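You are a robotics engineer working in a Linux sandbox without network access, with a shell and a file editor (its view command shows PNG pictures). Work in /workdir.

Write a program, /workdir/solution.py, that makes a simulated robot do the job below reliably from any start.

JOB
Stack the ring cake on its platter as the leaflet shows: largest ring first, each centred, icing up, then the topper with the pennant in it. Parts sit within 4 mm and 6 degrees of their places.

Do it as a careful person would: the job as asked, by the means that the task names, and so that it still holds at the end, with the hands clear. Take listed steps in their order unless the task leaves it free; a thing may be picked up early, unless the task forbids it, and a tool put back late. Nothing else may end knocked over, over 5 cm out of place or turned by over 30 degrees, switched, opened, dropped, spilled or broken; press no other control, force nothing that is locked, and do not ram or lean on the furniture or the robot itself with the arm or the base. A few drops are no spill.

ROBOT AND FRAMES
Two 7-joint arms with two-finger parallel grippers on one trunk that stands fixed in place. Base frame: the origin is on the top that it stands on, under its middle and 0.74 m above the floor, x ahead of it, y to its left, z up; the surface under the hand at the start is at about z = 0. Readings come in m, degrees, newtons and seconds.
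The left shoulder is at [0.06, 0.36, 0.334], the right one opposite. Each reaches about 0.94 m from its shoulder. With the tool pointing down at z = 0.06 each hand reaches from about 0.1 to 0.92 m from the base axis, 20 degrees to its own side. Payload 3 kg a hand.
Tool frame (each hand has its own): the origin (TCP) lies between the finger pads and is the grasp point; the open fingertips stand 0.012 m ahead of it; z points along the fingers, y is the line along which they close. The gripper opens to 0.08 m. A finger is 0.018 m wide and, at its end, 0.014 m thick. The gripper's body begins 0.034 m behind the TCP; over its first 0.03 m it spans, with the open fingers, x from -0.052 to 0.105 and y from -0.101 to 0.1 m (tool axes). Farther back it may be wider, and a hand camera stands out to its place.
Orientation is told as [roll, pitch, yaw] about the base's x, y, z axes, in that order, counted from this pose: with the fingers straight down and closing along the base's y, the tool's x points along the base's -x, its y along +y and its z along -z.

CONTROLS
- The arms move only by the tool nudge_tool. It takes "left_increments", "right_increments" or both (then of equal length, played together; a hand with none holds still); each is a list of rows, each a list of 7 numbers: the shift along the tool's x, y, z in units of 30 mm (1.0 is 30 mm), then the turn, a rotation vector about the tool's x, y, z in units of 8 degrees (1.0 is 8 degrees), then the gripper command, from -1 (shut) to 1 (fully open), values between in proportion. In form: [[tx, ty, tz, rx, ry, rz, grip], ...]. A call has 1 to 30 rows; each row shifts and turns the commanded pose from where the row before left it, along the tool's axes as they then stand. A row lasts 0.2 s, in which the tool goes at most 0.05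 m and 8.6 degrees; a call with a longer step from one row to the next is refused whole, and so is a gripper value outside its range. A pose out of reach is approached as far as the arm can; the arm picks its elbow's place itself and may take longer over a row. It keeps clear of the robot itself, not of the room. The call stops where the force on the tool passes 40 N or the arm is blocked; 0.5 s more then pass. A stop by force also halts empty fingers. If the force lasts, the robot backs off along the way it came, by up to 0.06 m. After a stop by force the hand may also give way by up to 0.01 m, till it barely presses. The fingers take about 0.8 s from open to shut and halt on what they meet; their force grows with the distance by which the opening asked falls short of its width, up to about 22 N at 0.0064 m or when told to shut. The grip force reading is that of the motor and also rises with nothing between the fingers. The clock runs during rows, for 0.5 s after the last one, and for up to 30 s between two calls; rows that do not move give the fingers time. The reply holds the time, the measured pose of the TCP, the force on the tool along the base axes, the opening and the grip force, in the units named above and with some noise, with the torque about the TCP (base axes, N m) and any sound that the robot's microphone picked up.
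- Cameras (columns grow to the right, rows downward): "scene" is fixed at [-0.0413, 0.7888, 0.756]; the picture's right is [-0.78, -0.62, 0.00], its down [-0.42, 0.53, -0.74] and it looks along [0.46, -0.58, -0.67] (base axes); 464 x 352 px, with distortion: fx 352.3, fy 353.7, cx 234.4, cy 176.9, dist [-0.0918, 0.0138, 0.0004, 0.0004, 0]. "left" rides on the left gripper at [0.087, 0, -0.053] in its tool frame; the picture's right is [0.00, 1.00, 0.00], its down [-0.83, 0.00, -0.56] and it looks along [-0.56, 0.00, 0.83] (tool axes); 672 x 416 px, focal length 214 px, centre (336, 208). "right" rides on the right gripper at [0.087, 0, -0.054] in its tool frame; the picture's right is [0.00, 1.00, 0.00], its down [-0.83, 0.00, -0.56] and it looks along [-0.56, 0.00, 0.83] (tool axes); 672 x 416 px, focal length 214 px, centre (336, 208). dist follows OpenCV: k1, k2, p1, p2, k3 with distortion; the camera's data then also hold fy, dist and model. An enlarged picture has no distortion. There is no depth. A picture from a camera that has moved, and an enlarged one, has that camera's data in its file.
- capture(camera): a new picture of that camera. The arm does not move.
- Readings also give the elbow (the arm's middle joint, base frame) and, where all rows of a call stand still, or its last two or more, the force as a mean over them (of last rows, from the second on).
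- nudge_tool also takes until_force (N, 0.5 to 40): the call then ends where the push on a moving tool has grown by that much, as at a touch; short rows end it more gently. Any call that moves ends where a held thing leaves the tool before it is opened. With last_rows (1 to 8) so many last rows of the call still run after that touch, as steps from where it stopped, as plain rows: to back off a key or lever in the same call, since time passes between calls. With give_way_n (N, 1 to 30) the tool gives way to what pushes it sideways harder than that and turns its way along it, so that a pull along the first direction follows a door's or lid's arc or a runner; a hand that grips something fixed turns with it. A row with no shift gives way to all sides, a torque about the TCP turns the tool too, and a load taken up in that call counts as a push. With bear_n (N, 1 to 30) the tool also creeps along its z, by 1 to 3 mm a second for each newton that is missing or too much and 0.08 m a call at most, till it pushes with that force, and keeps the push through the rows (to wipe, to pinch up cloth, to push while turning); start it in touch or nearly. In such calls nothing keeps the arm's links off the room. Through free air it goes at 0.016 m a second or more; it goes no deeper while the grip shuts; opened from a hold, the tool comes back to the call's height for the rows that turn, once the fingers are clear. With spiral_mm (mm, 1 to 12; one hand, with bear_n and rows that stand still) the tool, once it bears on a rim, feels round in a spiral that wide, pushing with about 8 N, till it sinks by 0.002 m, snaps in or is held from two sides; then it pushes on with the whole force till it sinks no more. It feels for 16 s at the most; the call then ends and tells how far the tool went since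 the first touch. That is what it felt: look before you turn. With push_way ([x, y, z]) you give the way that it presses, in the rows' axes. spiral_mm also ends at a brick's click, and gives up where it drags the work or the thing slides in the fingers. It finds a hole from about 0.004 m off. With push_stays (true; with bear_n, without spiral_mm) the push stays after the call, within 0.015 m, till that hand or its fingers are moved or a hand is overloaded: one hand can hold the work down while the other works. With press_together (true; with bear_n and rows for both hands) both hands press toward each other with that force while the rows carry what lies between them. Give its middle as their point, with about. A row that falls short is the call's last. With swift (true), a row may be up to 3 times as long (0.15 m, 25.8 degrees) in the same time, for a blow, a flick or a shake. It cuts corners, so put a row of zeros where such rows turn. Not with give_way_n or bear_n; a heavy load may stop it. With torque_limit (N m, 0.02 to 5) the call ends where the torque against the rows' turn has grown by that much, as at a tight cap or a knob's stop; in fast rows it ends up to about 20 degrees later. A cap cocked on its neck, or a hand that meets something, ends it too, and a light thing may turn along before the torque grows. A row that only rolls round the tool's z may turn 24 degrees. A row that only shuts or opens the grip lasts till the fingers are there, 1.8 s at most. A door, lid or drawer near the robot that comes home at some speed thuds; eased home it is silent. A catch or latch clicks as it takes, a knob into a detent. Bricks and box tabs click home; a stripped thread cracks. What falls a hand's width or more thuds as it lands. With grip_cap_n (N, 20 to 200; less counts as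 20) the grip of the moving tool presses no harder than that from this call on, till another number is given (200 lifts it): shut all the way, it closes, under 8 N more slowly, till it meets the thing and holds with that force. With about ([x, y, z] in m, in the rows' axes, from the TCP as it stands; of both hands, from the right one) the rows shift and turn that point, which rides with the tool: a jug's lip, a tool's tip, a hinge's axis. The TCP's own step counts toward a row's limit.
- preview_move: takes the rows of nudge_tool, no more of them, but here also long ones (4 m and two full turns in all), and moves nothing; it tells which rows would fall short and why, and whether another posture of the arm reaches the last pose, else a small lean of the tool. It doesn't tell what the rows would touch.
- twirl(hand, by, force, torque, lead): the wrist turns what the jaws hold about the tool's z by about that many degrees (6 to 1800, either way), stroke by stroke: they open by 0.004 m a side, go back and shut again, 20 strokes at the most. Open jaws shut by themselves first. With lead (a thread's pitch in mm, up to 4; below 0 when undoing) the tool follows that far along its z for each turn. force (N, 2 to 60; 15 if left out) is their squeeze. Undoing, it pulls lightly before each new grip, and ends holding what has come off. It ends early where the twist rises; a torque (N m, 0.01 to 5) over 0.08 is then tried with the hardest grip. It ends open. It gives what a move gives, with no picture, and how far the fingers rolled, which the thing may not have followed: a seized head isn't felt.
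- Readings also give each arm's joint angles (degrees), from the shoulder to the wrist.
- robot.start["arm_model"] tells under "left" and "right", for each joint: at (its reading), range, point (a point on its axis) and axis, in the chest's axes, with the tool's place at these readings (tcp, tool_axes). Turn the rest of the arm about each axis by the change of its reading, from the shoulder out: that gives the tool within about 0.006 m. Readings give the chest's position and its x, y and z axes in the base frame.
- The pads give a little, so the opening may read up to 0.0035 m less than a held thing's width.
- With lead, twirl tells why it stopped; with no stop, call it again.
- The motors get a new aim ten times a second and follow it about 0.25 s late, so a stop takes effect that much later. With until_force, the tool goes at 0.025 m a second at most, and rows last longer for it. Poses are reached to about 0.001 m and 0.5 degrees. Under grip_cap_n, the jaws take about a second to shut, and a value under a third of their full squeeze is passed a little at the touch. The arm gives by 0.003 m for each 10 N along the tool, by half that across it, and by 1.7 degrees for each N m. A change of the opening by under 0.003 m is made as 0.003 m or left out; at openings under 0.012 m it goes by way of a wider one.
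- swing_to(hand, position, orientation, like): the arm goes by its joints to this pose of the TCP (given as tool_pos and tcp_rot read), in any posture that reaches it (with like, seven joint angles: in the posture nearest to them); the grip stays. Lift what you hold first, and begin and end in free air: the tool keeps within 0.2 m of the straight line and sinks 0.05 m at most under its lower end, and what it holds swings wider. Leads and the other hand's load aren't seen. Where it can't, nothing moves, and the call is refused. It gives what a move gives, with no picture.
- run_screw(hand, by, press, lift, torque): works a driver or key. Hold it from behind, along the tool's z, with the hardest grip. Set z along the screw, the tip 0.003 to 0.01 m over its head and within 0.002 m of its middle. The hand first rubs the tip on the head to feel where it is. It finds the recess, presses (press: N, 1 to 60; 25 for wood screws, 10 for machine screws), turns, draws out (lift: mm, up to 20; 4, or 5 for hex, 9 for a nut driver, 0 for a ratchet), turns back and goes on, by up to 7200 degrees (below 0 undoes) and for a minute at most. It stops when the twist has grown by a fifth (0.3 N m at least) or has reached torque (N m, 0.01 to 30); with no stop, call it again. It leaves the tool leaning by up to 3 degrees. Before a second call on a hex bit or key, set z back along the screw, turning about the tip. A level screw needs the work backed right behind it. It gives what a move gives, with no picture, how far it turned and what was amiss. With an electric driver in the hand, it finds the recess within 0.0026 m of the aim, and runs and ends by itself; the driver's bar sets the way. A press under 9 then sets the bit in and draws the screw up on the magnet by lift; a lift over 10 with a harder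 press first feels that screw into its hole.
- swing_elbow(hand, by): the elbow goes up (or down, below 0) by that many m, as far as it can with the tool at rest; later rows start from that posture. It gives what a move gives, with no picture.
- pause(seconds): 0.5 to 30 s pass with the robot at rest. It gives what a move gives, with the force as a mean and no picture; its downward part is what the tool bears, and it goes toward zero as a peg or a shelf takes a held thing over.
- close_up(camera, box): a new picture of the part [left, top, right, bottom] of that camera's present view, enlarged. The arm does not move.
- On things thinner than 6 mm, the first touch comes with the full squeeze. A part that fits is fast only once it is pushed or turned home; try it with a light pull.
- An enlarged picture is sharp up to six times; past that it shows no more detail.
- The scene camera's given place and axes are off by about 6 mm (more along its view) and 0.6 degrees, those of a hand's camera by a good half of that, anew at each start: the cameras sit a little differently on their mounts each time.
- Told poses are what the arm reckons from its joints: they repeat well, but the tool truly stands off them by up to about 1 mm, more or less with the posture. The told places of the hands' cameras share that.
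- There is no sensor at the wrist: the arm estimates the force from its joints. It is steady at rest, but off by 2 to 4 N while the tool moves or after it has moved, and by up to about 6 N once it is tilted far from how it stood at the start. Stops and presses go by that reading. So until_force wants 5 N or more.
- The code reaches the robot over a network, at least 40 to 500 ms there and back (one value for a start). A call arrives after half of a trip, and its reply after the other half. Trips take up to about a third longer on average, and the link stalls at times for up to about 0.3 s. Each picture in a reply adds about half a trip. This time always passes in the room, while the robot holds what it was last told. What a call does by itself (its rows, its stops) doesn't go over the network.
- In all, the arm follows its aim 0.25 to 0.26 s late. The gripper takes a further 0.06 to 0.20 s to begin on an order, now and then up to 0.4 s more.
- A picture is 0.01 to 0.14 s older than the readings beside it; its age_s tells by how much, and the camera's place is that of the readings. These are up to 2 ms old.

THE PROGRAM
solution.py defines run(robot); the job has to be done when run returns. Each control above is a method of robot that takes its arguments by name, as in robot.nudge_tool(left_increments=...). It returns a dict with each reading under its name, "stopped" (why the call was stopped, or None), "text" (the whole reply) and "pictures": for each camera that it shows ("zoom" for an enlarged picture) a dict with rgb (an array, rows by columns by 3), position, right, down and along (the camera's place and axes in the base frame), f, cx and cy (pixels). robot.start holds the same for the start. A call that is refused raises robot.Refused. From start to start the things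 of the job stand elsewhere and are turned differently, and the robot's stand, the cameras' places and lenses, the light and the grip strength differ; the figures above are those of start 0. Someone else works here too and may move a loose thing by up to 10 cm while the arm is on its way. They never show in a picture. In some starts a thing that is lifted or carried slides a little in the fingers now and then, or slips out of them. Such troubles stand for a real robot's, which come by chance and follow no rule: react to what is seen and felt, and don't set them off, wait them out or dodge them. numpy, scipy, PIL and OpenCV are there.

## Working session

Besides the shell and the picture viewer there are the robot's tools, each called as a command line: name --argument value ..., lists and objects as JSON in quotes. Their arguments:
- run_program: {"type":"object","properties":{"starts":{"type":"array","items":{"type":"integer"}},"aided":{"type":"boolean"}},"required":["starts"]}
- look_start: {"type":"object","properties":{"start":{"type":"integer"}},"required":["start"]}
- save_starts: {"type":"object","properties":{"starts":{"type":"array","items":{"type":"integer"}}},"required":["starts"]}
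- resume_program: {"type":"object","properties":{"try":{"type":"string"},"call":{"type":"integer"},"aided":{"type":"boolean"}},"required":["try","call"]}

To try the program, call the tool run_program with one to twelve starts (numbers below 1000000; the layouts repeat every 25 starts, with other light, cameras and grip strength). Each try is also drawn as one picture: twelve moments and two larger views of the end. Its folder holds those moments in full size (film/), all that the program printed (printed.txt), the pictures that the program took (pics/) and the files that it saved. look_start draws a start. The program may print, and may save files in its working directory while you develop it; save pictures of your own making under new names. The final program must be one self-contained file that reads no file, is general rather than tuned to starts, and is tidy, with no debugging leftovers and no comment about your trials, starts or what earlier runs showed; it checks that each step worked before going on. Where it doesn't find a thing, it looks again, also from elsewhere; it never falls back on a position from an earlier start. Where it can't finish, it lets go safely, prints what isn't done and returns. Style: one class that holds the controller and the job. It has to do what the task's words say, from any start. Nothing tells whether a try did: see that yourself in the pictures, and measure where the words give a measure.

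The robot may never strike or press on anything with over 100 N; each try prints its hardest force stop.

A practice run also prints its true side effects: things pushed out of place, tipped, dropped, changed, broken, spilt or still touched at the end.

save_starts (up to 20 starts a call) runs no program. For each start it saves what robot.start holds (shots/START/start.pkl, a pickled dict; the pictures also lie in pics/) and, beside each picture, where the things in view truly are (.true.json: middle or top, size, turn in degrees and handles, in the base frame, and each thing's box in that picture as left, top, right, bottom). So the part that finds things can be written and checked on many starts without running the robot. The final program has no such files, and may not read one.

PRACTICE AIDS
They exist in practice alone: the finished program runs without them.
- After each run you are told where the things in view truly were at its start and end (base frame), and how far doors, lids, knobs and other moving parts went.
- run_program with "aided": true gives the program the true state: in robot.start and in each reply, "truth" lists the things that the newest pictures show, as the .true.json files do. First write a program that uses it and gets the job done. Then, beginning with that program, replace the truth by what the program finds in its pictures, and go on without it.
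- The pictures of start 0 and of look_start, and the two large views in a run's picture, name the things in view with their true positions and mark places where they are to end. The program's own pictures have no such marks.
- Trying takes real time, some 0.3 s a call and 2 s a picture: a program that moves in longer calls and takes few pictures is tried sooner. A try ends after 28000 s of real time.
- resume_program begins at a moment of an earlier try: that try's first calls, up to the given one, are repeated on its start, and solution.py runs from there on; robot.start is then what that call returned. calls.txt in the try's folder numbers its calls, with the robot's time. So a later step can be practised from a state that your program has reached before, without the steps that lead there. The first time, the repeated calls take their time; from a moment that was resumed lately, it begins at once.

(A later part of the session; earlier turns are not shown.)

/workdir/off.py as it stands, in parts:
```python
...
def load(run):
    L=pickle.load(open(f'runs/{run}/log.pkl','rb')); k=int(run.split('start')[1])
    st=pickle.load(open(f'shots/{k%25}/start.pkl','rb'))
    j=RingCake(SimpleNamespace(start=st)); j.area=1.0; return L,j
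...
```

```bash
cd /workdir; ls runs/077_start270 | head; head -20 runs/077_start270/calls.txt | cut -c1-260; for d in runs/077_start*; do echo "== $d"; grep -inE "thud|crack|click|stopped|blocked|refus" $d/calls.txt | cut -c1-220 | head -12; done; cat slips.py | head -40; cat calls.py | head -40
```

```text
calls.txt
film
film.png
pics
printed.txt
solution.py
1 2.6 s swing_to
2 3.6 s nudge_tool
3 5.2 s swing_to
4 6.4 s nudge_tool
5 6.7 s capture
6 7.9 s nudge_tool
7 12.0 s swing_to
8 13.1 s nudge_tool
9 16.1 s swing_to
10 17.3 s nudge_tool
11 17.6 s capture
12 19.9 s nudge_tool
13 23.6 s swing_to
14 25.4 s nudge_tool
15 25.7 s capture
16 27.5 s nudge_tool
17 32.8 s swing_to
18 34.7 s nudge_tool
19 35.0 s capture
20 36.8 s nudge_tool
== runs/077_start270
== runs/077_start271
== runs/077_start272
== runs/077_start273
== runs/077_start274
== runs/077_start275
== runs/077_start276
== runs/077_start277
== runs/077_start278
== runs/077_start279
== runs/077_start280
== runs/077_start281
import pickle,sys,glob,numpy as np,collections
F=collections.defaultdict(list)
for f in sorted(glob.glob('runs/0*_start*/log.pkl')):
    if not sys.argv[1]<=f[5:8]<=sys.argv[2]: continue
    try: L=pickle.load(open(f,'rb'))
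    except Exception as e: continue
    L=[e for e in L if 'r' in e and 'time' in e['r'] and 'T' in e]
    for a,e,n in zip(L,L[1:],L[2:]):
        k=e.get('held'); r=e['r']
        if k is None or k not in e['T']: continue
        c=np.array(e['T'][k]['centre']); h=min(('left','right'),key=lambda h:np.linalg.norm(c-r[h+'_tool_pos']))
        g=lambda x:(x['r'][h+'_gripper_width'],x['r'][h+'_gripper_force'])
        if 'left the tool' in (r.get('stopped') or ''): print(f[5:-8],k,h[0],'z %.3f'%r[h+'_tool_pos'][2],'pitch',round(r[h+'_tcp_rot'][1]),g(a),g(e),g(n),r['stopped'][11:16],'dz %.0f'%((c[2]-r[h+'_tool_pos'][2])*1000))
        if k in(50,60,70) and abs(g(e)[0]-k/1000+.005)<.002 and abs(c[2]-r[h+'_tool_pos'][2])<.03: F[k].append(g(e)[1])
for k in F: print(k,len(F[k]),np.percentile(F[k],[0,5,25,50,75,95,100]))
import pickle,sys,numpy as np
L=pickle.load(open(f'runs/{sys.argv[1]}/log.pkl','rb')); t0,t1=float(sys.argv[2]),float(sys.argv[3]); h=sys.argv[4]; k=sys.argv[5]; k=int(k) if k.isdigit() else k
for i,e in enumerate(L):
    r=e['last']
    if t0<=r['time']<=t1 and e['m'] not in('capture','close_up'):
        t=e['T'][k]; print(i,r['time'],e['m'][:5],r[h+'_tool_pos'],'Fz',r[h+'_wrist_force'][2],'w',r[h+'_gripper_width'],r[h+'_gripper_force'],t['centre'],t['tilt'],(e['r'].get('stopped') or '')[:18],e['r'].get('heard') or '')
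```

View /workdir/runs/077_start278/film.png

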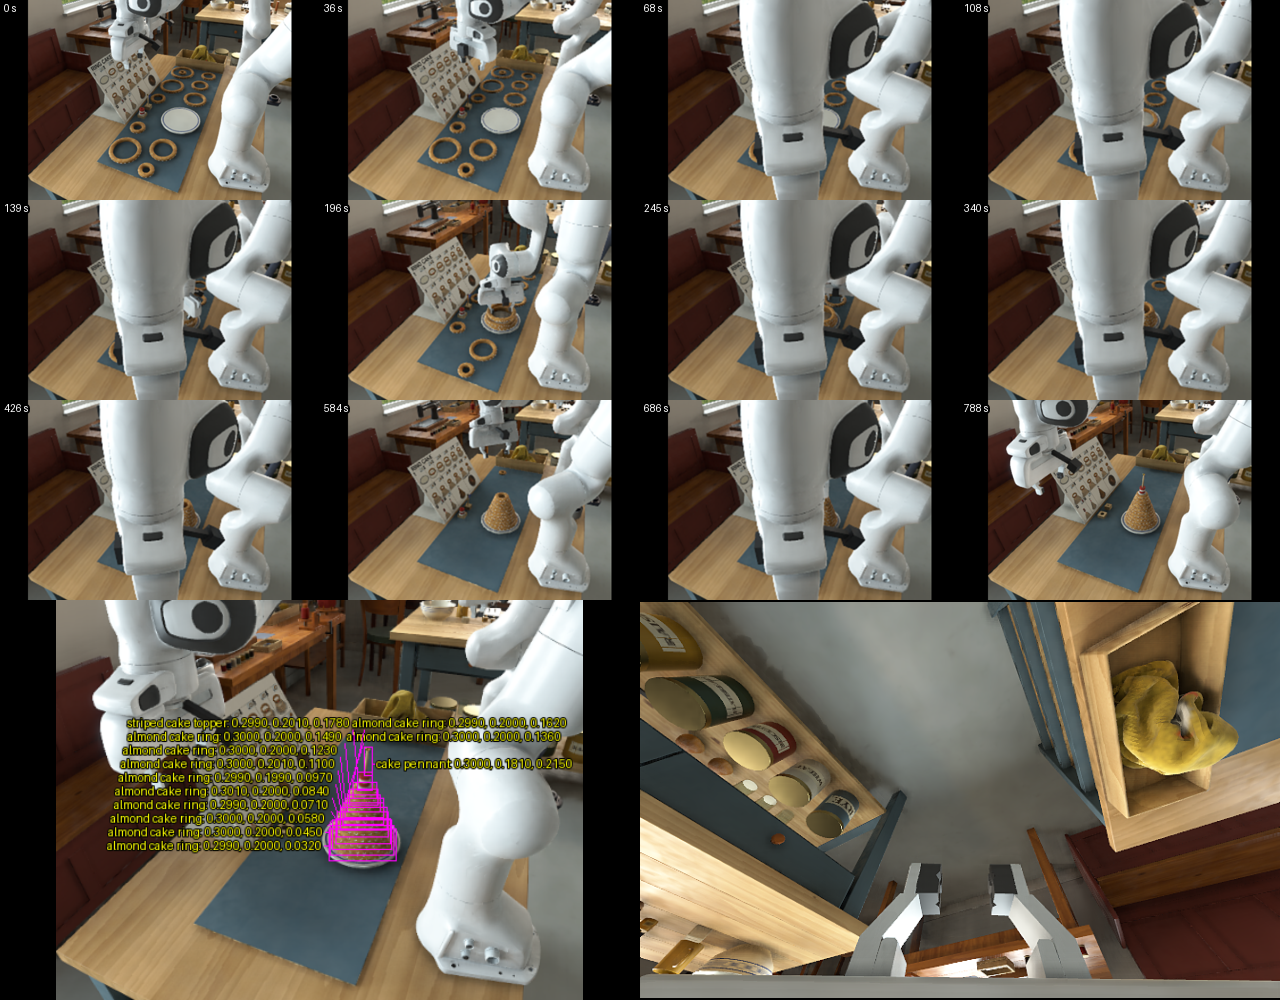

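```bash
cd /workdir && for d in runs/077_start*; do echo "$d calls $(wc -l < $d/calls.txt) $(awk '{c[$4]++} END{for(k in c) printf "%s=%d ",k,c[k]}' $d/calls.txt) pics $(ls $d/pics/*.png | wc -l)"; done; ls runs/077_start270/pics | head -20; cat runs/077_start270/pics/$(ls runs/077_start270/pics | grep json | sed -n 10p); echo; cat t75.py t76.py t77.py | head -90
```

```text
runs/077_start270 calls 430 swing_to=63 capture=84 nudge_tool=240 close_up=43  pics 130
runs/077_start271 calls 432 swing_to=63 capture=84 nudge_tool=242 close_up=43  pics 130
runs/077_start272 calls 458 swing_to=67 capture=89 nudge_tool=257 close_up=45  pics 137
runs/077_start273 calls 452 swing_to=67 capture=89 nudge_tool=251 close_up=45  pics 137
runs/077_start274 calls 435 swing_to=63 capture=84 pause=1 nudge_tool=244 close_up=43  pics 130
runs/077_start275 calls 443 swing_to=63 capture=84 nudge_tool=251 close_up=45  pics 132
runs/077_start276 calls 434 swing_to=63 capture=84 nudge_tool=242 close_up=45  pics 132
runs/077_start277 calls 453 swing_to=67 capture=89 nudge_tool=250 close_up=47  pics 139
runs/077_start278 calls 471 swing_to=67 capture=89 nudge_tool=270 close_up=45  pics 137
runs/077_start279 calls 463 swing_to=68 capture=86 pause=6 nudge_tool=256 close_up=47  pics 136
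runs/077_start280 calls 437 swing_to=63 capture=84 nudge_tool=245 close_up=45  pics 132
runs/077_start281 calls 455 swing_to=67 capture=89 nudge_tool=254 close_up=45  pics 137
000_left.json
000_left.png
000_right.json
000_right.png
000_scene.json
000_scene.png
006_right.json
006_right.png
014_left.json
014_left.png
019_left.json
019_left.png
024_left.json
024_left.png
032_right.json
032_right.png
037_right.json
037_right.png
043_right.json
043_right.png
{"position": [0.348, -0.1517, 0.1471], "right": [0.5041, 0.8637, 0.0014], "down": [0.7143, -0.4179, 0.5613], "along": [0.4854, -0.2819, -0.8276], "f": 214.1, "cx": 336.0, "cy": 208.0, "age_s": 0.051}
import sys,cv2,numpy as np
ims=[]
for f in sys.argv[1:]:
    run,n=f.split(':'); im=cv2.resize(cv2.imread('runs/%s/pics/%s.png'%(run,n)),(448,277)); cv2.putText(im,run[-3:]+' '+n,(2,12),0,.45,(0,255,255)); ims.append(im)
while len(ims)%3: ims.append(0*ims[0])
cv2.imwrite('m1.png',np.vstack([np.hstack(ims[i:i+3]) for i in range(0,len(ims),3)]))
import pickle,glob,sys,os
for f in sorted(sum([glob.glob('runs/%s_*/log.pkl'%r) for r in sys.argv[1:]],[])):
    try: L=pickle.load(open(f,'rb'))
    except Exception as e: continue
    cur=None; seq=[]
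    for e in L+[dict(held=None,m='')]:
        if e['held']!=cur:
            if cur in (50,60,70): print(f[5:17],cur,' '.join(seq))
            cur=e['held']; seq=[]; z0=None
        if cur in (50,60,70) and e['m'] in('nudge_tool','pause'):
            l=e['last']; h=min(('left','right'),key=lambda h:abs(l[h+'_gripper_width']-cur/1000+.004)+ (l[h+'_tool_pos'][2]>.3))
            z=l[h+'_tool_pos'][2]; z0=z0 or z
            seq.append(('^' if abs(z-z0)>.005 else '')+'%.1f/%.1f%s'%(l[h+'_gripper_width']*1000-cur,l[h+'_gripper_force'],'!' if e['r'].get('stopped') else ''))
import glob,re
rows=[]
for f in sorted(glob.glob('runs/*/out.txt')):
    L=open(f).read().split('\n')
    for i,l in enumerate(L):
        m=re.match(r'\s+INJECT (\S+) (\[.*?\])',l)
        if not m: continue
        for k in L[i+1:i+60]:
            c=re.match(r'\s+check %s (FAIL)? .*true (\S+) (\d+) '%m[1],k)
            if c: rows.append((f[5:-8],m[1],m[2],[float(x) for x in c[2].split(',')],int(c[3]),any(x.startswith('The cake is') for x in L))); break
from collections import Counter
for grp in (('70','60','50'),tuple(map(str,range(80,160,10))),('topper',),('pennant',)):
    R=[r for r in rows if r[1] in grp]; 
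    off=[r for r in R if r[3][0]<-110 or r[3][0]>240 or r[3][2]<-100]; flip=[r for r in R if r[4]>100 and grp[0].isdigit()]
    print(grp[0],len(R),'off board',len(off),'flipped',len(flip))
    for r in off+flip: print('    ',r)
```

```bash
cd /workdir && sed -n 880,1345p solution.py
```

```text
        if name in RINGS:
            back = TIP_AHEAD + (FINGER_HALF * np.sin(lean) - 0.0065) / np.cos(lean)
            return frame(0.008 * UP - back * rotation[:, 2] + self.grip_plan(name)[2] * facing(yaw)[:, 0], rotation)
        if abs(pitch) < 45:
            return frame((0.02 if name == "topper" else 0.071) * UP, rotation)
        height, back = (0.02, 0.006) if name == "topper" else (0.044, 0.01 + FINGER_HALF * np.cos(lean))
        return frame(height * UP - back * rotation[:, 2], rotation)

    def wide_enough(self, name, grip):
        """The opening with which to arrive for a grip; one that lies askew to the part needs more."""
        slant = abs(grip[2, 1])
        if name == "pennant":
            return (0.024 + 0.014 * slant) / np.sqrt(1.001 - slant ** 2)
        return 0.056 if name == "topper" and slant > 0.1 else self.grip_plan(name)[0]

    def grip_choices(self, hand, name, pose, pitch):
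        """The ways to hold a thing in a pose with level jaws: score, roll of the wrist, yaw and pose of the hand."""
        boxes = self.hand_boxes(self.grip_plan(name)[0])
        below = ("platter", *self.stack) if self.off_centre(pose) < OVER_CAKE and pitch >= 0 else ()
        balls = self.obstacles(name, *below)
        balls = balls[np.linalg.norm(balls[:, :2] - pose[:2, 3], axis=1) < 0.25]
        choices = []
        for yaw in range(0, 360, 10):
            grasp = pose @ self.grasp(name, yaw, pitch)
            ease = min(self.ease(hand, grasp), self.ease(hand, raised(grasp, 0.05)))
            if ease > 0 and abs(grasp[2, 1]) < 0.1 and (upright(pose) or (grasp[2, 2] < -0.85 and grasp[2, 0] > -0.2)):
                room = min(self.clearance(raised(grasp, z), boxes, balls) for z in (0, 0.03, 0.07))
                if room > 0.001:
                    choices.append((ease + 2 * min(room / 0.012, 1), self.posture(hand, grasp)[2], yaw, grasp))
        return choices

    def plan(self, name):
        """Chooses how to bring a part to its seat: the hand, its grip on the part, and its pose at the end.

        A part that sits far astray on the cake, or on a bad bed, goes back to the board to bare the one beneath.
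        """
        best, best_score, pose = None, -np.inf, self.things[name]
        astray = name in self.stack and name != "pennant" and (self.undermined or self.off_centre(pose) > 0.006)
        target = self.home[name] if astray else self.seat(name)
        pitches = (-85, -75) if not upright(pose) else (0,) if name == "pennant" else (0, 10, 18, 24, 32, 40)
        for hand, pitch in product(HANDS, pitches):
            picks, drops = (self.grip_choices(hand, name, place, pitch) for place in (pose, target))
            effort = abs(pose[1, 3] - self.shoulder[hand][1]) + upright(pose) * pitch / 25
            roll = self.posture(hand, self.aim[hand])[2]
            for (pick_score, pick_roll, yaw, _), (drop_score, drop_roll, drop_yaw, release) in product(picks, drops):
                twist = 0 if sideways(release) else abs(drop_roll - pick_roll)
                if twist > 150 or (name in RINGS[1:] and (drop_yaw - yaw) % 30):
                    continue
                if name == "pennant" and yaw % 180 != 90 * upright(pose):
                    continue
                score = pick_score + drop_score - twist / 150 - abs(pick_roll - roll) / 500 - effort
                score += 0.5 * (name not in RINGS and drop_yaw == yaw)
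                if score > best_score:
                    best, best_score = (hand, self.grasp(name, yaw, pitch), release), score
        return best

    def plan_detour(self, name):
        """Chooses how to bring a fallen part to the open middle of the board, turned handily for the next grip.

        A part that is pinched askew swings square to the jaws, and needs room for that. A topper that stands
        on its head is set down at a slant, so that it comes to lie.
        """
        best, best_score, pose, balls = None, -np.inf, self.things[name], self.obstacles(name)
        heading, inverted = np.degrees(np.arctan2(pose[1, 2], pose[0, 2])), pose[2, 2] < -0.8
        if name == "topper":
            heights, back, period, pitches = (0.0105,), 0.003, 90, (0, -12) if inverted else (0, -12, 12, 25)
        else:
            heights, back, period, pitches = (0.042, 0.028, 0.012), 0.01, 180, (0, -6, 6, -15, 15, -24, 24)
        for hand, yaw, pitch, height in product(HANDS, range(0, 360, 10), pitches, heights):
            rotation = facing(heading + yaw, pitch)
            point = place_points(pose, height * UP) - (back + FINGER_HALF * abs(rotation[2, 0])) * rotation[:, 2]
            grasp = frame(point, rotation)
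            grip = np.linalg.inv(pose) @ grasp
            ease = min(self.ease(hand, grasp), self.ease(hand, raised(grasp, 0.05)))
            askew = 0 if inverted else (yaw / period + 0.5) % 1 - 0.5
            if ease <= 0 or self.wide_enough(name, grip) > 0.08 or (name == "pennant" and abs(askew * pitch) > 3):
                continue
            boxes = self.hand_boxes(self.wide_enough(name, grip))
            room = min(self.clearance(raised(grasp, z), boxes, balls) for z in (0, 0.03, 0.07))
            squared = frame(point, turn(np.radians(askew * period) * UP)) @ frame(-point) @ pose
            loaded = self.hand_boxes(0, (name, np.linalg.inv(grasp) @ squared))
            room = min(room, self.clearance(grasp, loaded, balls) + 0.002)
            for aside in range(-80, 81, 40) if room > 0.001 else ():
                turned = facing(85 + aside + yaw, 44 if inverted else pitch)
                release = frame([*self.board.mean(0) + [0, -0.15], point[2]], turned)
                score = ease + self.ease(hand, release) + 3 * min(room / 0.008, 1) - 4 * abs(askew)
                score += 20 * height - abs(pitch) / 30 - abs(aside) / 100
                if self.ease(hand, release) > 0 and score > best_score:
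                    best, best_score = (hand, grip, release), score
        return best

    def openness(self, own, others):
        """Rates the room round a part that fills the balls `own`, and that which an open hand finds over it."""
        spot, boxes = own[:, :2].mean(0), self.hand_boxes(0.04)
        poses = [frame([*spot, 0.02], facing(yaw)) for yaw in range(0, 360, 30)]
        reached = np.mean([max(self.ease(hand, pose) for hand in HANDS) > 0 for pose in poses])
        room = np.mean([min(self.clearance(pose, boxes, others) / 0.005, 1) for pose in poses])
        gaps = np.linalg.norm(own[:, None, :3] - others[:, :3], axis=2) - own[:, 3:] - others[:, 3]
        return reached + room + gaps.min(initial=0.03) / 0.03

    def plan_sweep(self, name):
        """Chooses a hand and a level stroke of its shut fingertips that pushes a part into the open.

        Fingers that lean with their tips ahead tend to ride up on the part, and are the last choice.
        """
        best, best_score, pose = None, -np.inf, self.things[name]
        middle = place_points(pose, (0.042 if name == "pennant" else 0.01) * UP)
        boxes, own, others = self.hand_boxes(0), self.balls(name, pose), self.obstacles(name)
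        others = others[np.linalg.norm(others[:, :2] - middle[:2], axis=1) < 0.25]
        fingers, offsets = [part[4:] for part in boxes], sorted(np.arange(-0.04, 0.041, 0.004), key=abs)
        for heading in range(0, 360, 10):
            way, aside = facing(heading).T[:2]
            gains = {length: self.openness(own + [*length * way, 0], others) for length in np.arange(0.02, 0.09, 0.015)}
            for yaw, pitch, roll in product(range(0, 360, 90), (0, -16, 16), (0, -16, 16)):
                rotation = facing(heading + yaw, pitch) @ turn(np.radians([roll, 0, 0]))
                tip = np.r_[middle[:2], BOARD_HEIGHT + np.abs(rotation[2, :2]) @ [FINGER_HALF, FINGER_THICK]]
                for offset in offsets:
                    start = frame(tip - 0.09 * way + offset * aside - TIP_AHEAD * rotation[:, 2], rotation)
                    for _ in range(3):
                        gap = self.clearance(start, fingers, own)
                        start = frame((gap - 0.004) * way) @ start
                    if gap < 0.006 and all(self.clearance(raised(start, z), boxes, balls) > 0.002
                                           for z in (0, 0.03, 0.07) for balls in (others, own)):
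                        break
                else:
                    continue
                ease, hand = max((self.ease(hand, start), hand) for hand in HANDS)
                touch = frame(0.004 * way) @ start
                pushed = self.hand_boxes(0, (name, np.linalg.inv(touch) @ pose))
                leaning = min(0, self.clearance(touch, pushed, others))
                for length, gain in gains.items():
                    end = frame(length * way) @ start
                    if min(ease, self.ease(hand, end), self.clearance(end, pushed, others) - leaning + 0.002,
                           self.clearance(end, boxes, others) - 0.002) <= 0:
                        break
                    score = gain + ease / 5 + 5 * length - 20 * abs(offset) - (abs(pitch) + abs(roll)) / 80
                    score -= 4 * max(0, way @ rotation[:, 2]) + 0.6 * way @ pose[:3, 2] * (name == "pennant")
                    if score > best_score:
                        best, best_score = (hand, start, length * way), score
        return best

    # ------------------------------------------------------------------ handling

    def pinch(self, hand, hold):
        """Closes the fingers lightly on a soft ring, waits till they are at rest, and tells whether they press on it.

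        Fingers that stand off the opening asked correct it with a jerk, so the opening that they reach is asked next.
        """
        asked, calm = hold, 0
        for _ in range(10):
            width, force = self.set_opening(hand, asked)
            pressing = abs(width - hold) < 0.0022 and force > 0.6 and not self.readings["stopped"]
            calm = calm + 1 if pressing and abs(width - asked) < 0.0007 else 0
            if calm == 2:
                break
            if pressing:
                asked = width
        return pressing

    def take_hold(self, hand, name):
        """Closes the fingers on a thing, or spreads them in a large ring, and tells whether they met it."""
        hold = self.grip_plan(name)[1]
        if name not in RINGS:
            return self.set_opening(hand, hold)[0] > hold + 0.0024
        if name in SMALL_RINGS:
            return self.pinch(hand, hold)
        for asked in (hold, min(hold + 0.0031, 0.08)):
            if asked - self.set_opening(hand, asked)[0] > 0.001:
                return True
        return False

    def let_go(self, hand, name):
        """Frees the fingers and draws the hand back."""
        if self.held[hand]:
            self.things[name] = self.tool(hand) @ self.held[hand][1]
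        self.held[hand] = None
        free, width = self.grip_plan(name)[0], self.readings[hand + "_gripper_width"]
        self.set_opening(hand, free if name in RINGS else max(free, min(width + 0.015, 0.06)))
        way = -self.aim[hand][:3, 2] if sideways(self.aim[hand]) else UP
        self.move(hand, [frame(0.04 * way) @ self.aim[hand]], step=0.015)

    def lower(self, hand, path, step=0.002):
        """Lowers the hand gently. Returns by how much it fell short, as when it touched something."""
        self.move(hand, path, step=step, until_force=5)
        return self.aim[hand][2, 3] - path[-1][2, 3]

    def see_held(self, hand):
        """Returns the pose of the held ring or topper in the tool's frame, or None if it is not seen there."""
        name, held = self.held[hand]
        pose = self.tool(hand) @ held
        view = self.look(hand, place_points(pose, 0.015 * UP), 2.5) if name == "topper" else self.look(hand)
        squeeze = np.eye(4)
        if name in SMALL_RINGS:
            squeeze[:3, :3] += (view.opening * 1000 / name - 1) * np.outer(held[1, :3], held[1, :3])
        slides = np.arange(0, 0.012 if name in RINGS else SLIDE + 0.001, 0.0055)
        fits = [self.fit([view], {name: (raised(pose, -slide) @ squeeze, (0.002, min(slide, 0.003), 0.03))}, 0.005)
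                for slide in slides]
        shares = np.array([fit[1][name] for fit in fits])
        best = np.argmax(shares + 0.08 * (slides == 0))
        seen = np.linalg.inv(view.tool) @ fits[best][0][name] @ np.linalg.inv(squeeze)
        slide = np.linalg.norm((seen - held)[:3, 3])
        if shares[best] < 0.4 or slide > slides[-1] + 0.003:
            return None
        if name in RINGS and slide < 0.002:
            seen[:3, 3] = held[:3, 3]
        return seen if shares[best] > 0.75 or (shares[best] > 0.6 and slide > 0.003) else held

    def check_hold(self, hand):
        """Tells whether the hand still has its load, by touch and by sight, and notes how it lies in the fingers."""
        name, held = self.held[hand]
        felt = self.feels_hold(hand)
        seen = self.see_held(hand) if name != "pennant" else None
        if felt or (seen is not None and seen is not held):
            self.held[hand] = (name, held if seen is None else seen)
            return True
        self.upset = True
        self.let_go(hand, name)
        return False

    def pick(self, hand, name, grip):
        """Takes a thing, after two more looks at it on the way down. Fails if it has moved or isn't held well."""
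        self.opening[hand] = self.wide_enough(name, grip)
        guide = "platter" if name in self.stack else name
        for height in (0.075, 0.03):
            before = self.things[name]
            above = raised(before @ grip, height)
            if not (self.travel(hand, above) if height > 0.05 else self.move(hand, [above])):
                return False
            small = guide in ("topper", "pennant")
            view = self.look(hand, place_points(before, 0.035 * UP), 2) if small else self.look(hand)
            if not self.see(view, guide) or np.linalg.norm((self.things[name] - before)[:3, 3]) > 0.006:
                return False
        grasp = self.things[name] @ grip
        self.move(hand, [raised(grasp, 0.024)], settle=0)
        if name == "pennant" and not upright(self.things[name]):  # both fingertips have to reach the board
            level = turn([np.arctan(-grasp[2, 1] / grasp[2, 2]), 0, 0])
            grasp = grasp @ frame(TIP_AHEAD * UP, level) @ frame(-TIP_AHEAD * UP)
            short = self.lower(hand, [raised(grasp, 0.004), raised(grasp, -0.004)], 0.0015) - 0.006
            self.move(hand, [raised(self.aim[hand], -0.0007)])
        else:
            short = self.lower(hand, [grasp], 0.003)
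        if short > 0.002 or not self.take_hold(hand, name):
            self.let_go(hand, name)
            return False
        held = np.linalg.inv(self.tool(hand)) @ self.things[name]
        held[1, 3] = 0  # the fingers centre what they hold
        self.held[hand] = (name, held)
        if name in self.stack:
            self.stack.remove(name)
        self.move(hand, [raised(grasp, 0.03)], step=0.012)
        if self.check_hold(hand) and upright(self.things[name]):
            if np.linalg.norm((self.held[hand][1] - held)[:3, 3]) > 0.004:  # it has slid
                self.set_down(hand, self.things[name] @ np.linalg.inv(self.held[hand][1]))
        return self.held[hand] is not None

    def set_down(self, hand, release):
        """Sets the load down on what lies below the given pose of the hand."""
        name = self.held[hand][0]
        above = raised(release, 0.03)
        if self.swing(hand, above) if sideways(self.aim[hand]) else self.cross(hand, above):
            self.lower(hand, [raised(release, 0.001)])
        self.let_go(hand, name)

    def sweep(self, hand, start, stroke):
        """Feels for the board with shut fingers and strokes gently along it, just clear of it."""
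        self.opening[hand], self.upset = 0, True
        if self.travel(hand, raised(start, 0.07)) and self.lower(hand, [raised(start, 0.004)], 0.004) < 0.002:
            self.lower(hand, [raised(start, -0.003)], 0.001)
            self.move(hand, [raised(self.aim[hand], 0.0015)])
            self.move(hand, [frame(stroke) @ self.aim[hand]], step=0.004, until_force=7)
        self.move(hand, [raised(self.aim[hand], 0.05)])

    def over_seat(self, hand, rotation, gap):
        """The pose of the hand in which what it holds stands upright, that far above its seat."""
        name, held = self.held[hand]
        rotation = turn(np.cross(rotation @ held[:3, 2], UP)) @ rotation
        return frame(self.seat(name)[:3, 3] + gap * UP - rotation @ held[:3, 3], rotation)

    def carry(self, hand, rotation):
        """Brings the load over its seat, and looks from there whether the platter is still where it was."""
        name = self.held[hand][0]
        gap = {"topper": PEG_LENGTH + SLIDE, "pennant": SOCKET_DEPTH + SLIDE}.get(name, 0) + 0.014
        for _ in range(4):
            goal, before = self.over_seat(hand, rotation, gap), self.things["platter"]
            route = self.swing if sideways(goal) else self.cross
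            if not route(hand, goal) or (name == "topper" and not self.check_hold(hand)):
                return False
            if not sideways(goal) and not self.see(self.look(hand), "platter"):
                self.move(hand, [raised(goal, 0.08)])
                if not self.spot("platter", [self.look(hand)]):
                    return False
            elif np.linalg.norm(self.things["platter"] - before) < 0.004:
                return self.feels_hold(hand)
        return False

    def put(self, hand, rotation):
        """Lowers a ring or the topper onto its seat and lets go once it is down."""
        name = self.held[hand][0]
        gaps = (PEG_LENGTH + 0.006, 0.0012) if name == "topper" else (0.008, 0.0023 if name > 80 else 0.0033)
        path = [frame(SIGHT_BIAS * rotation[:, 0] * [1, 1, 0]) @ self.over_seat(hand, rotation, gap) for gap in gaps]
        if self.lower(hand, path, 0.003) > 0.002:
            self.move(hand, [raised(path[0], 0.008)])
            return False
        self.let_go(hand, name)
        return True

    def sight_pennant(self, hand, guesses):
        """Measures the pennant against the topper with the cameras of both hands."""
        point = self.things["topper"][:3, 3] + 0.06 * UP
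        views = [self.look(hand, point + 0.015 * UP, 1.3 if sideways(self.aim[hand]) else 2),
                 self.look(OTHER[hand], point, 3.5)]
        topper = self.fit(views, {"topper": (self.things["topper"], (0.003, 0.002, 0.02))}, 0.005)[0]["topper"]
        base = {"topper": (topper, (0.002, 0.002, 0.02))}
        fits = [self.fit(views, {**base, "pennant": (guess, (0.002, 0.002, 0.04))}, 0.002) for guess in guesses]
        poses, share, _ = max(fits, key=lambda fit: fit[1]["pennant"])
        if min(share.values()) < 0.5:
            return None
        self.things["topper"] = poses["topper"]
        return self.follow_flag(views, poses["pennant"])

    def insert(self, hand, rotation):
        """Guides the pennant's foot into the topper while the other hand's camera watches from the side."""
        watcher, turned = OTHER[hand], facing(135 * SIDE[hand], -37)
        eye = self.things["topper"][:3, 3] + 0.04 * UP - 0.26 * turned @ [-0.56, 0, 0.83]
        self.working.add(watcher)
        if not self.cross(watcher, frame(eye - turned @ CAMERA, turned)):
            return False
        aside = np.cross(rotation[:, 1], UP)
        offsets = [y * aside - z * UP for y in (0, -0.003, 0.003) for z in np.arange(-0.003, SLIDE, 0.003)]
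        for attempt in range(6):
            expected = self.tool(hand) @ self.held[hand][1]
            pose = self.sight_pennant(hand, [frame(offset) @ expected for offset in offsets])
            if pose is None or not self.feels_hold(hand):
                return False
            self.held[hand] = ("pennant", np.linalg.inv(self.tool(hand)) @ pose)
            miss = pose[:3, 3] - place_points(self.things["topper"], TOPPER_HEIGHT * UP)
            if miss[2] < 0.005 and np.hypot(*miss[:2]) < 0.0006 + 0.0002 * attempt:
                break
            squared = frame(self.aim[hand][:3, 3], self.held[hand][1][:3, :3].T)  # the flag points to the right
            if pose[0, 0] > 0.7 and not sideways(squared) and self.ease(hand, squared) > 0:
                rotation = squared[:3, :3]
            lag = (self.aim[hand] - self.tool(hand))[:3, 3] * [1, 1, 0] * (miss[2] < 0.005)
            path = [frame(lag) @ self.over_seat(hand, rotation, SOCKET_DEPTH + gap) for gap in (0.01, 0.003)]
            self.move(hand, path, step=0.003)
            offsets = [-z * UP for z in np.arange(0, 0.01, 0.003)]
        else:
            return False
        if self.lower(hand, [raised(self.aim[hand], 0.002 - SOCKET_DEPTH - miss[2])]) > 0.008:
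            self.move(hand, [self.over_seat(hand, rotation, SOCKET_DEPTH + 0.02)], step=0.01)
            return False
        self.let_go(hand, "pennant")
        return True

    # ------------------------------------------------------------------ the job

    def see_seated(self, name):
        """Looks for a part on top of the cake, and notes its pose if it is there."""
        seat = self.seat(name)
        if name == "pennant":
            leans = np.vstack([[0, 0, 0], circle(0.05, 0, 6)])  # the stick has play in the socket
            guesses = [frame(seat[:3, 3], turn(lean) @ self.things[name][:3, :3]) for lean in leans]
            pose = self.sight_pennant(self.hand, guesses) if len(self.working) == 2 else None
            self.things[name] = guesses[0] if pose is None else pose
            return pose is not None
        self.things[name], self.undermined = seat, False
        view = self.look_down(self.hand, seat[:3, 3], max(0.3, seat[2, 3] + 0.2))
        shifts = np.vstack([[0, 0, 0], circle(0.015, 0, 8), circle(0.03, 0, 12)])
        if not view or not (self.see(view, "platter") or self.spot("platter", [view])):
            return False
        if not self.see(view, name, shifts if name in RINGS else shifts[:1]):
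            return False
        if name in RINGS and self.off_centre(self.things[name]) < 0.006:
            view, pose = self.enlarge(view, name)
            sunk = pose[2, 3] < seat[2, 3] - RING_HEIGHT / 2
            self.things[name] = frame([*pose[:2, 3], seat[2, 3] - sunk * RING_HEIGHT], seat[:3, :3])
            self.undermined = sunk or not self.hole_is_clear(view, name, pose)
            self.icing_up = self.shows_icing(view, name, pose)
        return True

    def check(self, name):
        """Finds a part anew, on the cake if it was last over it, and tells whether it sits in its place."""
        if self.off_centre(self.things[name]) < OVER_CAKE:
            if name not in self.stack:
                self.stack.append(name)
            if self.see_seated(name):
                pose, beneath = self.things[name], self.things[("platter", *PARTS)[PARTS.index(name)]]
                level = pose[2, 2] > np.cos(np.radians(5)) and abs((pose - self.seat(name))[2, 3]) < 0.003
                centred = name == "pennant" or self.off_centre(pose) < 0.003
                return level and centred and np.hypot(*(pose - beneath)[:2, 3]) < 0.0033 and not self.undermined
            self.stack.remove(name)
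        if not self.find(name):
            del self.things[name]
        return False

    def install(self, name, hand, grip, release):
        """Takes a part and brings it to its seat or to a spot on the board; what can't be placed is put back."""
        if not self.pick(hand, name, grip):
            return
        if self.off_centre(release @ np.linalg.inv(grip)) > OVER_CAKE:
            self.upset = True
            self.set_down(hand, release)
            return
        for _ in range(3):
            deliver = self.insert if name == "pennant" else self.put
            if (self.carry(hand, release[:3, :3]) and deliver(hand, release[:3, :3])) or not self.held[hand]:
                return
            if not self.feels_hold(hand) and not self.check_hold(hand):
                return
            if OTHER[hand] in self.working:
                self.park(OTHER[hand])
        self.set_down(hand, self.things[name] @ grip)
        self.find("platter")
        self.upset = True

    def attempt(self, name):
        """Does the next thing that brings a part nearer to its seat."""
        if name in RINGS[1:] and name not in self.stack:
            self.find_turn(name)
        pose = self.things[name]
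        plan = self.plan(name) or (not upright(pose) and name not in RINGS and self.plan_detour(name))
        if plan:
            self.install(name, *plan)
        elif name not in self.stack and (name in RINGS or not upright(pose)):
            plan = self.plan_sweep(name)
            if plan:
                self.sweep(*plan)

    def build(self):
        """Installs the parts in their order, and steps back if the one beneath has been upset."""
        attempts = dict.fromkeys(PARTS, 0)
        while self.done < len(PARTS):
            name = PARTS[self.done]
            attempts[name] += 1
            if attempts[name] > 10 or not (name in self.things or self.find(name)):
                return
            self.upset = False
            self.attempt(name)
            if self.check(name):
                if not self.icing_up:
                    print(f"The ring of {name} mm lies icing down, and the hands cannot turn it over.")
                    return
                self.done += 1
            elif self.upset and self.done and name not in self.stack and not self.check(PARTS[self.done - 1]):
                self.done -= 1

    def run(self):
        """Does the job, leaves the hands empty and clear, and tells what is not done."""
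        try:
            if self.survey():
                self.build()
        except self.robot.Refused as refusal:
            print(f"The robot refused a call: {refusal}")
        for hand, load in self.held.items():
            if load:
                self.set_down(hand, self.things[load[0]] @ np.linalg.inv(load[1]))
        for hand in sorted(self.working):
            self.park(hand)
        self.travel("left", frame(self.shoulder["left"] + [0.42, 0.15, 0.02], facing(0)))  # leaves the cake in view
        left = [f"ring of {name} mm" if name in RINGS else name for name in PARTS[self.done:]]
        if not left and self.off_centre(self.things["topper"]) > 0.004:
            left = ["the top of the cake, which has shifted"]
        print("Not in place: " + ", ".join(left) if left else "The cake is stacked, with topper and pennant.")


def run(robot):
    RingCake(robot).run()
```

```bash
cd /workdir && cat > seqdiff.py <<'EOF'
import sys,glob,json,difflib,numpy as np
def seq(d):
    out=[]
    for f in sorted(glob.glob(d+'/pics/*.json')):
        n=f.split('/')[-1][:-5]
        if n.startswith('000') or 'true' in n: continue
        j=json.load(open(f)); out.append((n,np.round(j['position'],3).tolist()))
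    return out
ref=seq('runs/077_start270')
for s in sys.argv[1:]:
    q=seq('runs/077_start'+s)
    key=lambda e:e[0].split('_')[1]+'%d'%round(e[1][2]/0.03)
    print('==',s,len(q))
    for tag,i1,i2,j1,j2 in difflib.SequenceMatcher(None,[key(e) for e in ref],[key(e) for e in q],autojunk=False).get_opcodes():
        if tag!='equal' and (j2-j1)!=(i2-i1): print('  ',tag,i2-i1,q[j1:j2])
EOF
python3 seqdiff.py 272 273 274 275 276 277 278 279 280 281; grep -n -B6 -A8 pause runs/077_start274/calls.txt; echo; grep -n -B8 -A8 pause runs/077_start279/calls.txt
```

```text
== 272 134
   insert 0 [('123_left', [0.39, 0.473, 0.127]), ('129_left', [0.39, 0.474, 0.126])]
   delete 2 []
   insert 0 [('151_zoom', [0.288, 0.055, 0.204]), ('159_right', [0.3, -0.03, 0.147]), ('161_right', [0.303, -0.029, 0.102]), ('165_right', [0.288, 0.056, 0.36]), ('170_right', [0.302, 0.25, 0.251]), ('171_zoom', [0.302, 0.25, 0.251]), ('175_right', [0.36, 0.017, 0.205])]
== 273 134
   insert 0 [('123_left', [0.39, 0.472, 0.127]), ('129_left', [0.389, 0.471, 0.127])]
   delete 2 []
   insert 0 [('226_zoom', [0.296, -0.09, 0.205]), ('233_right', [0.296, -0.176, 0.147]), ('235_right', [0.298, -0.176, 0.102]), ('239_right', [0.296, -0.089, 0.361]), ('243_right', [0.301, 0.25, 0.278]), ('244_zoom', [0.3, 0.25, 0.278]), ('249_right', [0.351, -0.132, 0.206])]
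== 274 127
== 275 129
   insert 0 [('125_left', [0.391, 0.474, 0.128]), ('131_left', [0.39, 0.473, 0.127])]
   delete 2 []
   insert 0 [('481_zoom', [0.3, 0.169, 0.343]), ('482_zoom', [0.474, 0.422, 0.294])]
== 276 129
   insert 0 [('131_left', [0.396, 0.505, 0.134])]
   delete 1 []
   insert 0 [('472_zoom', [0.301, 0.171, 0.344]), ('473_zoom', [0.474, 0.425, 0.292])]
== 277 136
   insert 0 [('152_zoom', [0.285, 0.056, 0.205]), ('160_right', [0.302, -0.03, 0.147]), ('162_right', [0.3, -0.029, 0.102]), ('166_right', [0.284, 0.057, 0.36]), ('171_right', [0.301, 0.25, 0.251]), ('172_zoom', [0.301, 0.25, 0.251]), ('176_right', [0.361, 0.038, 0.205])]
   insert 0 [('491_zoom', [0.3, 0.169, 0.343]), ('492_zoom', [0.474, 0.424, 0.293])]
== 278 134
   insert 0 [('126_left', [0.396, 0.477, 0.128]), ('132_left', [0.395, 0.477, 0.127])]
   delete 2 []
   replace 2 [('413_right', [0.373, -0.312, 0.102]), ('432_right', [0.439, -0.255, 0.36]), ('436_right', [0.301, 0.2, 0.342]), ('437_zoom', [0.301, 0.2, 0.342]), ('442_right', [0.438, -0.255, 0.205]), ('443_zoom', [0.438, -0.255, 0.205]), ('447_right', [0.376, -0.196, 0.147]), ('449_right', [0.376, -0.196, 0.102]), ('457_right', [0.376, -0.196, 0.102])]
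== 279 133
   insert 0 [('123_left', [0.45, 0.475, 0.128]), ('128_left', [0.449, 0.475, 0.127])]
   delete 2 []
   insert 0 [('449_left', [0.484, 0.225, 0.36]), ('454_left', [0.299, 0.199, 0.355]), ('455_zoom', [0.299, 0.199, 0.355]), ('461_zoom', [0.42, 0.17, 0.166]), ('463_zoom', [0.417, 0.169, 0.121]), ('468_zoom', [0.416, 0.169, 0.121])]
== 280 129
   insert 0 [('475_zoom', [0.302, 0.167, 0.342]), ('476_zoom', [0.474, 0.423, 0.292])]
== 281 134
   insert 0 [('127_left', [0.391, 0.473, 0.128]), ('133_left', [0.39, 0.473, 0.127])]
   delete 2 []
   insert 0 [('228_zoom', [0.296, -0.092, 0.205]), ('235_right', [0.292, -0.178, 0.147]), ('237_right', [0.293, -0.179, 0.102]), ('241_right', [0.296, -0.091, 0.361]), ('246_right', [0.302, 0.25, 0.278]), ('247_zoom', [0.302, 0.25, 0.278]), ('251_right', [0.32, -0.009, 0.206])]
298-298 435.2 s nudge_tool
299-299 436.8 s nudge_tool
300-300 438.5 s nudge_tool
301-301 440.1 s nudge_tool
302-302 441.2 s nudge_tool
303-303 442.7 s nudge_tool
304:304 443.9 s pause
305-305 444.1 s capture
306-306 447.6 s nudge_tool
307-307 447.8 s capture
308-308 449.9 s nudge_tool
309-309 451.5 s nudge_tool
310-310 453.0 s nudge_tool
311-311 454.3 s nudge_tool
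312-312 456.0 s swing_to

382-382 484.8 s nudge_tool
383-383 484.8 s close_up
384-384 486.0 s nudge_tool
385-385 486.1 s close_up
386-386 486.9 s nudge_tool
387-387 489.2 s nudge_tool
388-388 490.9 s nudge_tool
389-389 492.2 s nudge_tool
390:390 493.2 s pause
391:391 494.3 s pause
392:392 495.3 s pause
393:393 496.4 s pause
394:394 497.4 s pause
395:395 498.5 s pause
396-396 498.6 s close_up
397-397 499.8 s nudge_tool
398-398 501.1 s nudge_tool
399-399 502.7 s nudge_tool
400-400 506.9 s swing_to
401-401 507.6 s nudge_tool
402-402 511.0 s swing_to
403-403 512.0 s nudge_tool
```

```bash
cd /workdir && ls runs/077_start279/pics | grep png | awk -F_ '$1>=415 && $1<=500' | tr '\n' ' '; echo; ls runs/077_start278/pics | grep png | awk -F_ '$1>=395 && $1<=475' | tr '\n' ' '; echo; python3 - <<'EOF'
import cv2,numpy as np,glob
def sheet(items,out):
    ims=[]
    for run,n in items:
        im=cv2.imread('runs/077_start%s/pics/%s.png'%(run,n))
        im=cv2.resize(im,(448,277)); cv2.putText(im,run+' '+n,(2,12),0,.45,(0,255,255)); ims.append(im)
    while len(ims)%3: ims.append(0*ims[0])
    cv2.imwrite(out,np.vstack([np.hstack(ims[i:i+3]) for i in range(0,len(ims),3)]))
def rng(run,a,b):
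    return [(run,f.split('/')[-1][:-4]) for f in sorted(glob.glob('runs/077_start%s/pics/*.png'%run)) if a<=int(f.split('/')[-1][:3])<=b]
sheet(rng('279',425,490)[:12],'v279.png')
sheet(rng('278',405,470)[:12],'v278.png')
EOF
```

```text
415_right.png 422_right.png 423_zoom.png 427_zoom.png 429_zoom.png 441_zoom.png 449_left.png 454_left.png 455_zoom.png 461_zoom.png 463_zoom.png 468_zoom.png 470_zoom.png 471_right.png 479_right.png 483_zoom.png 485_zoom.png 491_right.png 493_zoom.png 494_zoom.png 497_zoom.png 498_zoom.png 
399_left.png 400_zoom.png 404_left.png 405_zoom.png 411_right.png 413_right.png 432_right.png 436_right.png 437_zoom.png 442_right.png 443_zoom.png 447_right.png 449_right.png 457_right.png 459_right.png 467_right.png 468_zoom.png 472_zoom.png 474_zoom.png 
```

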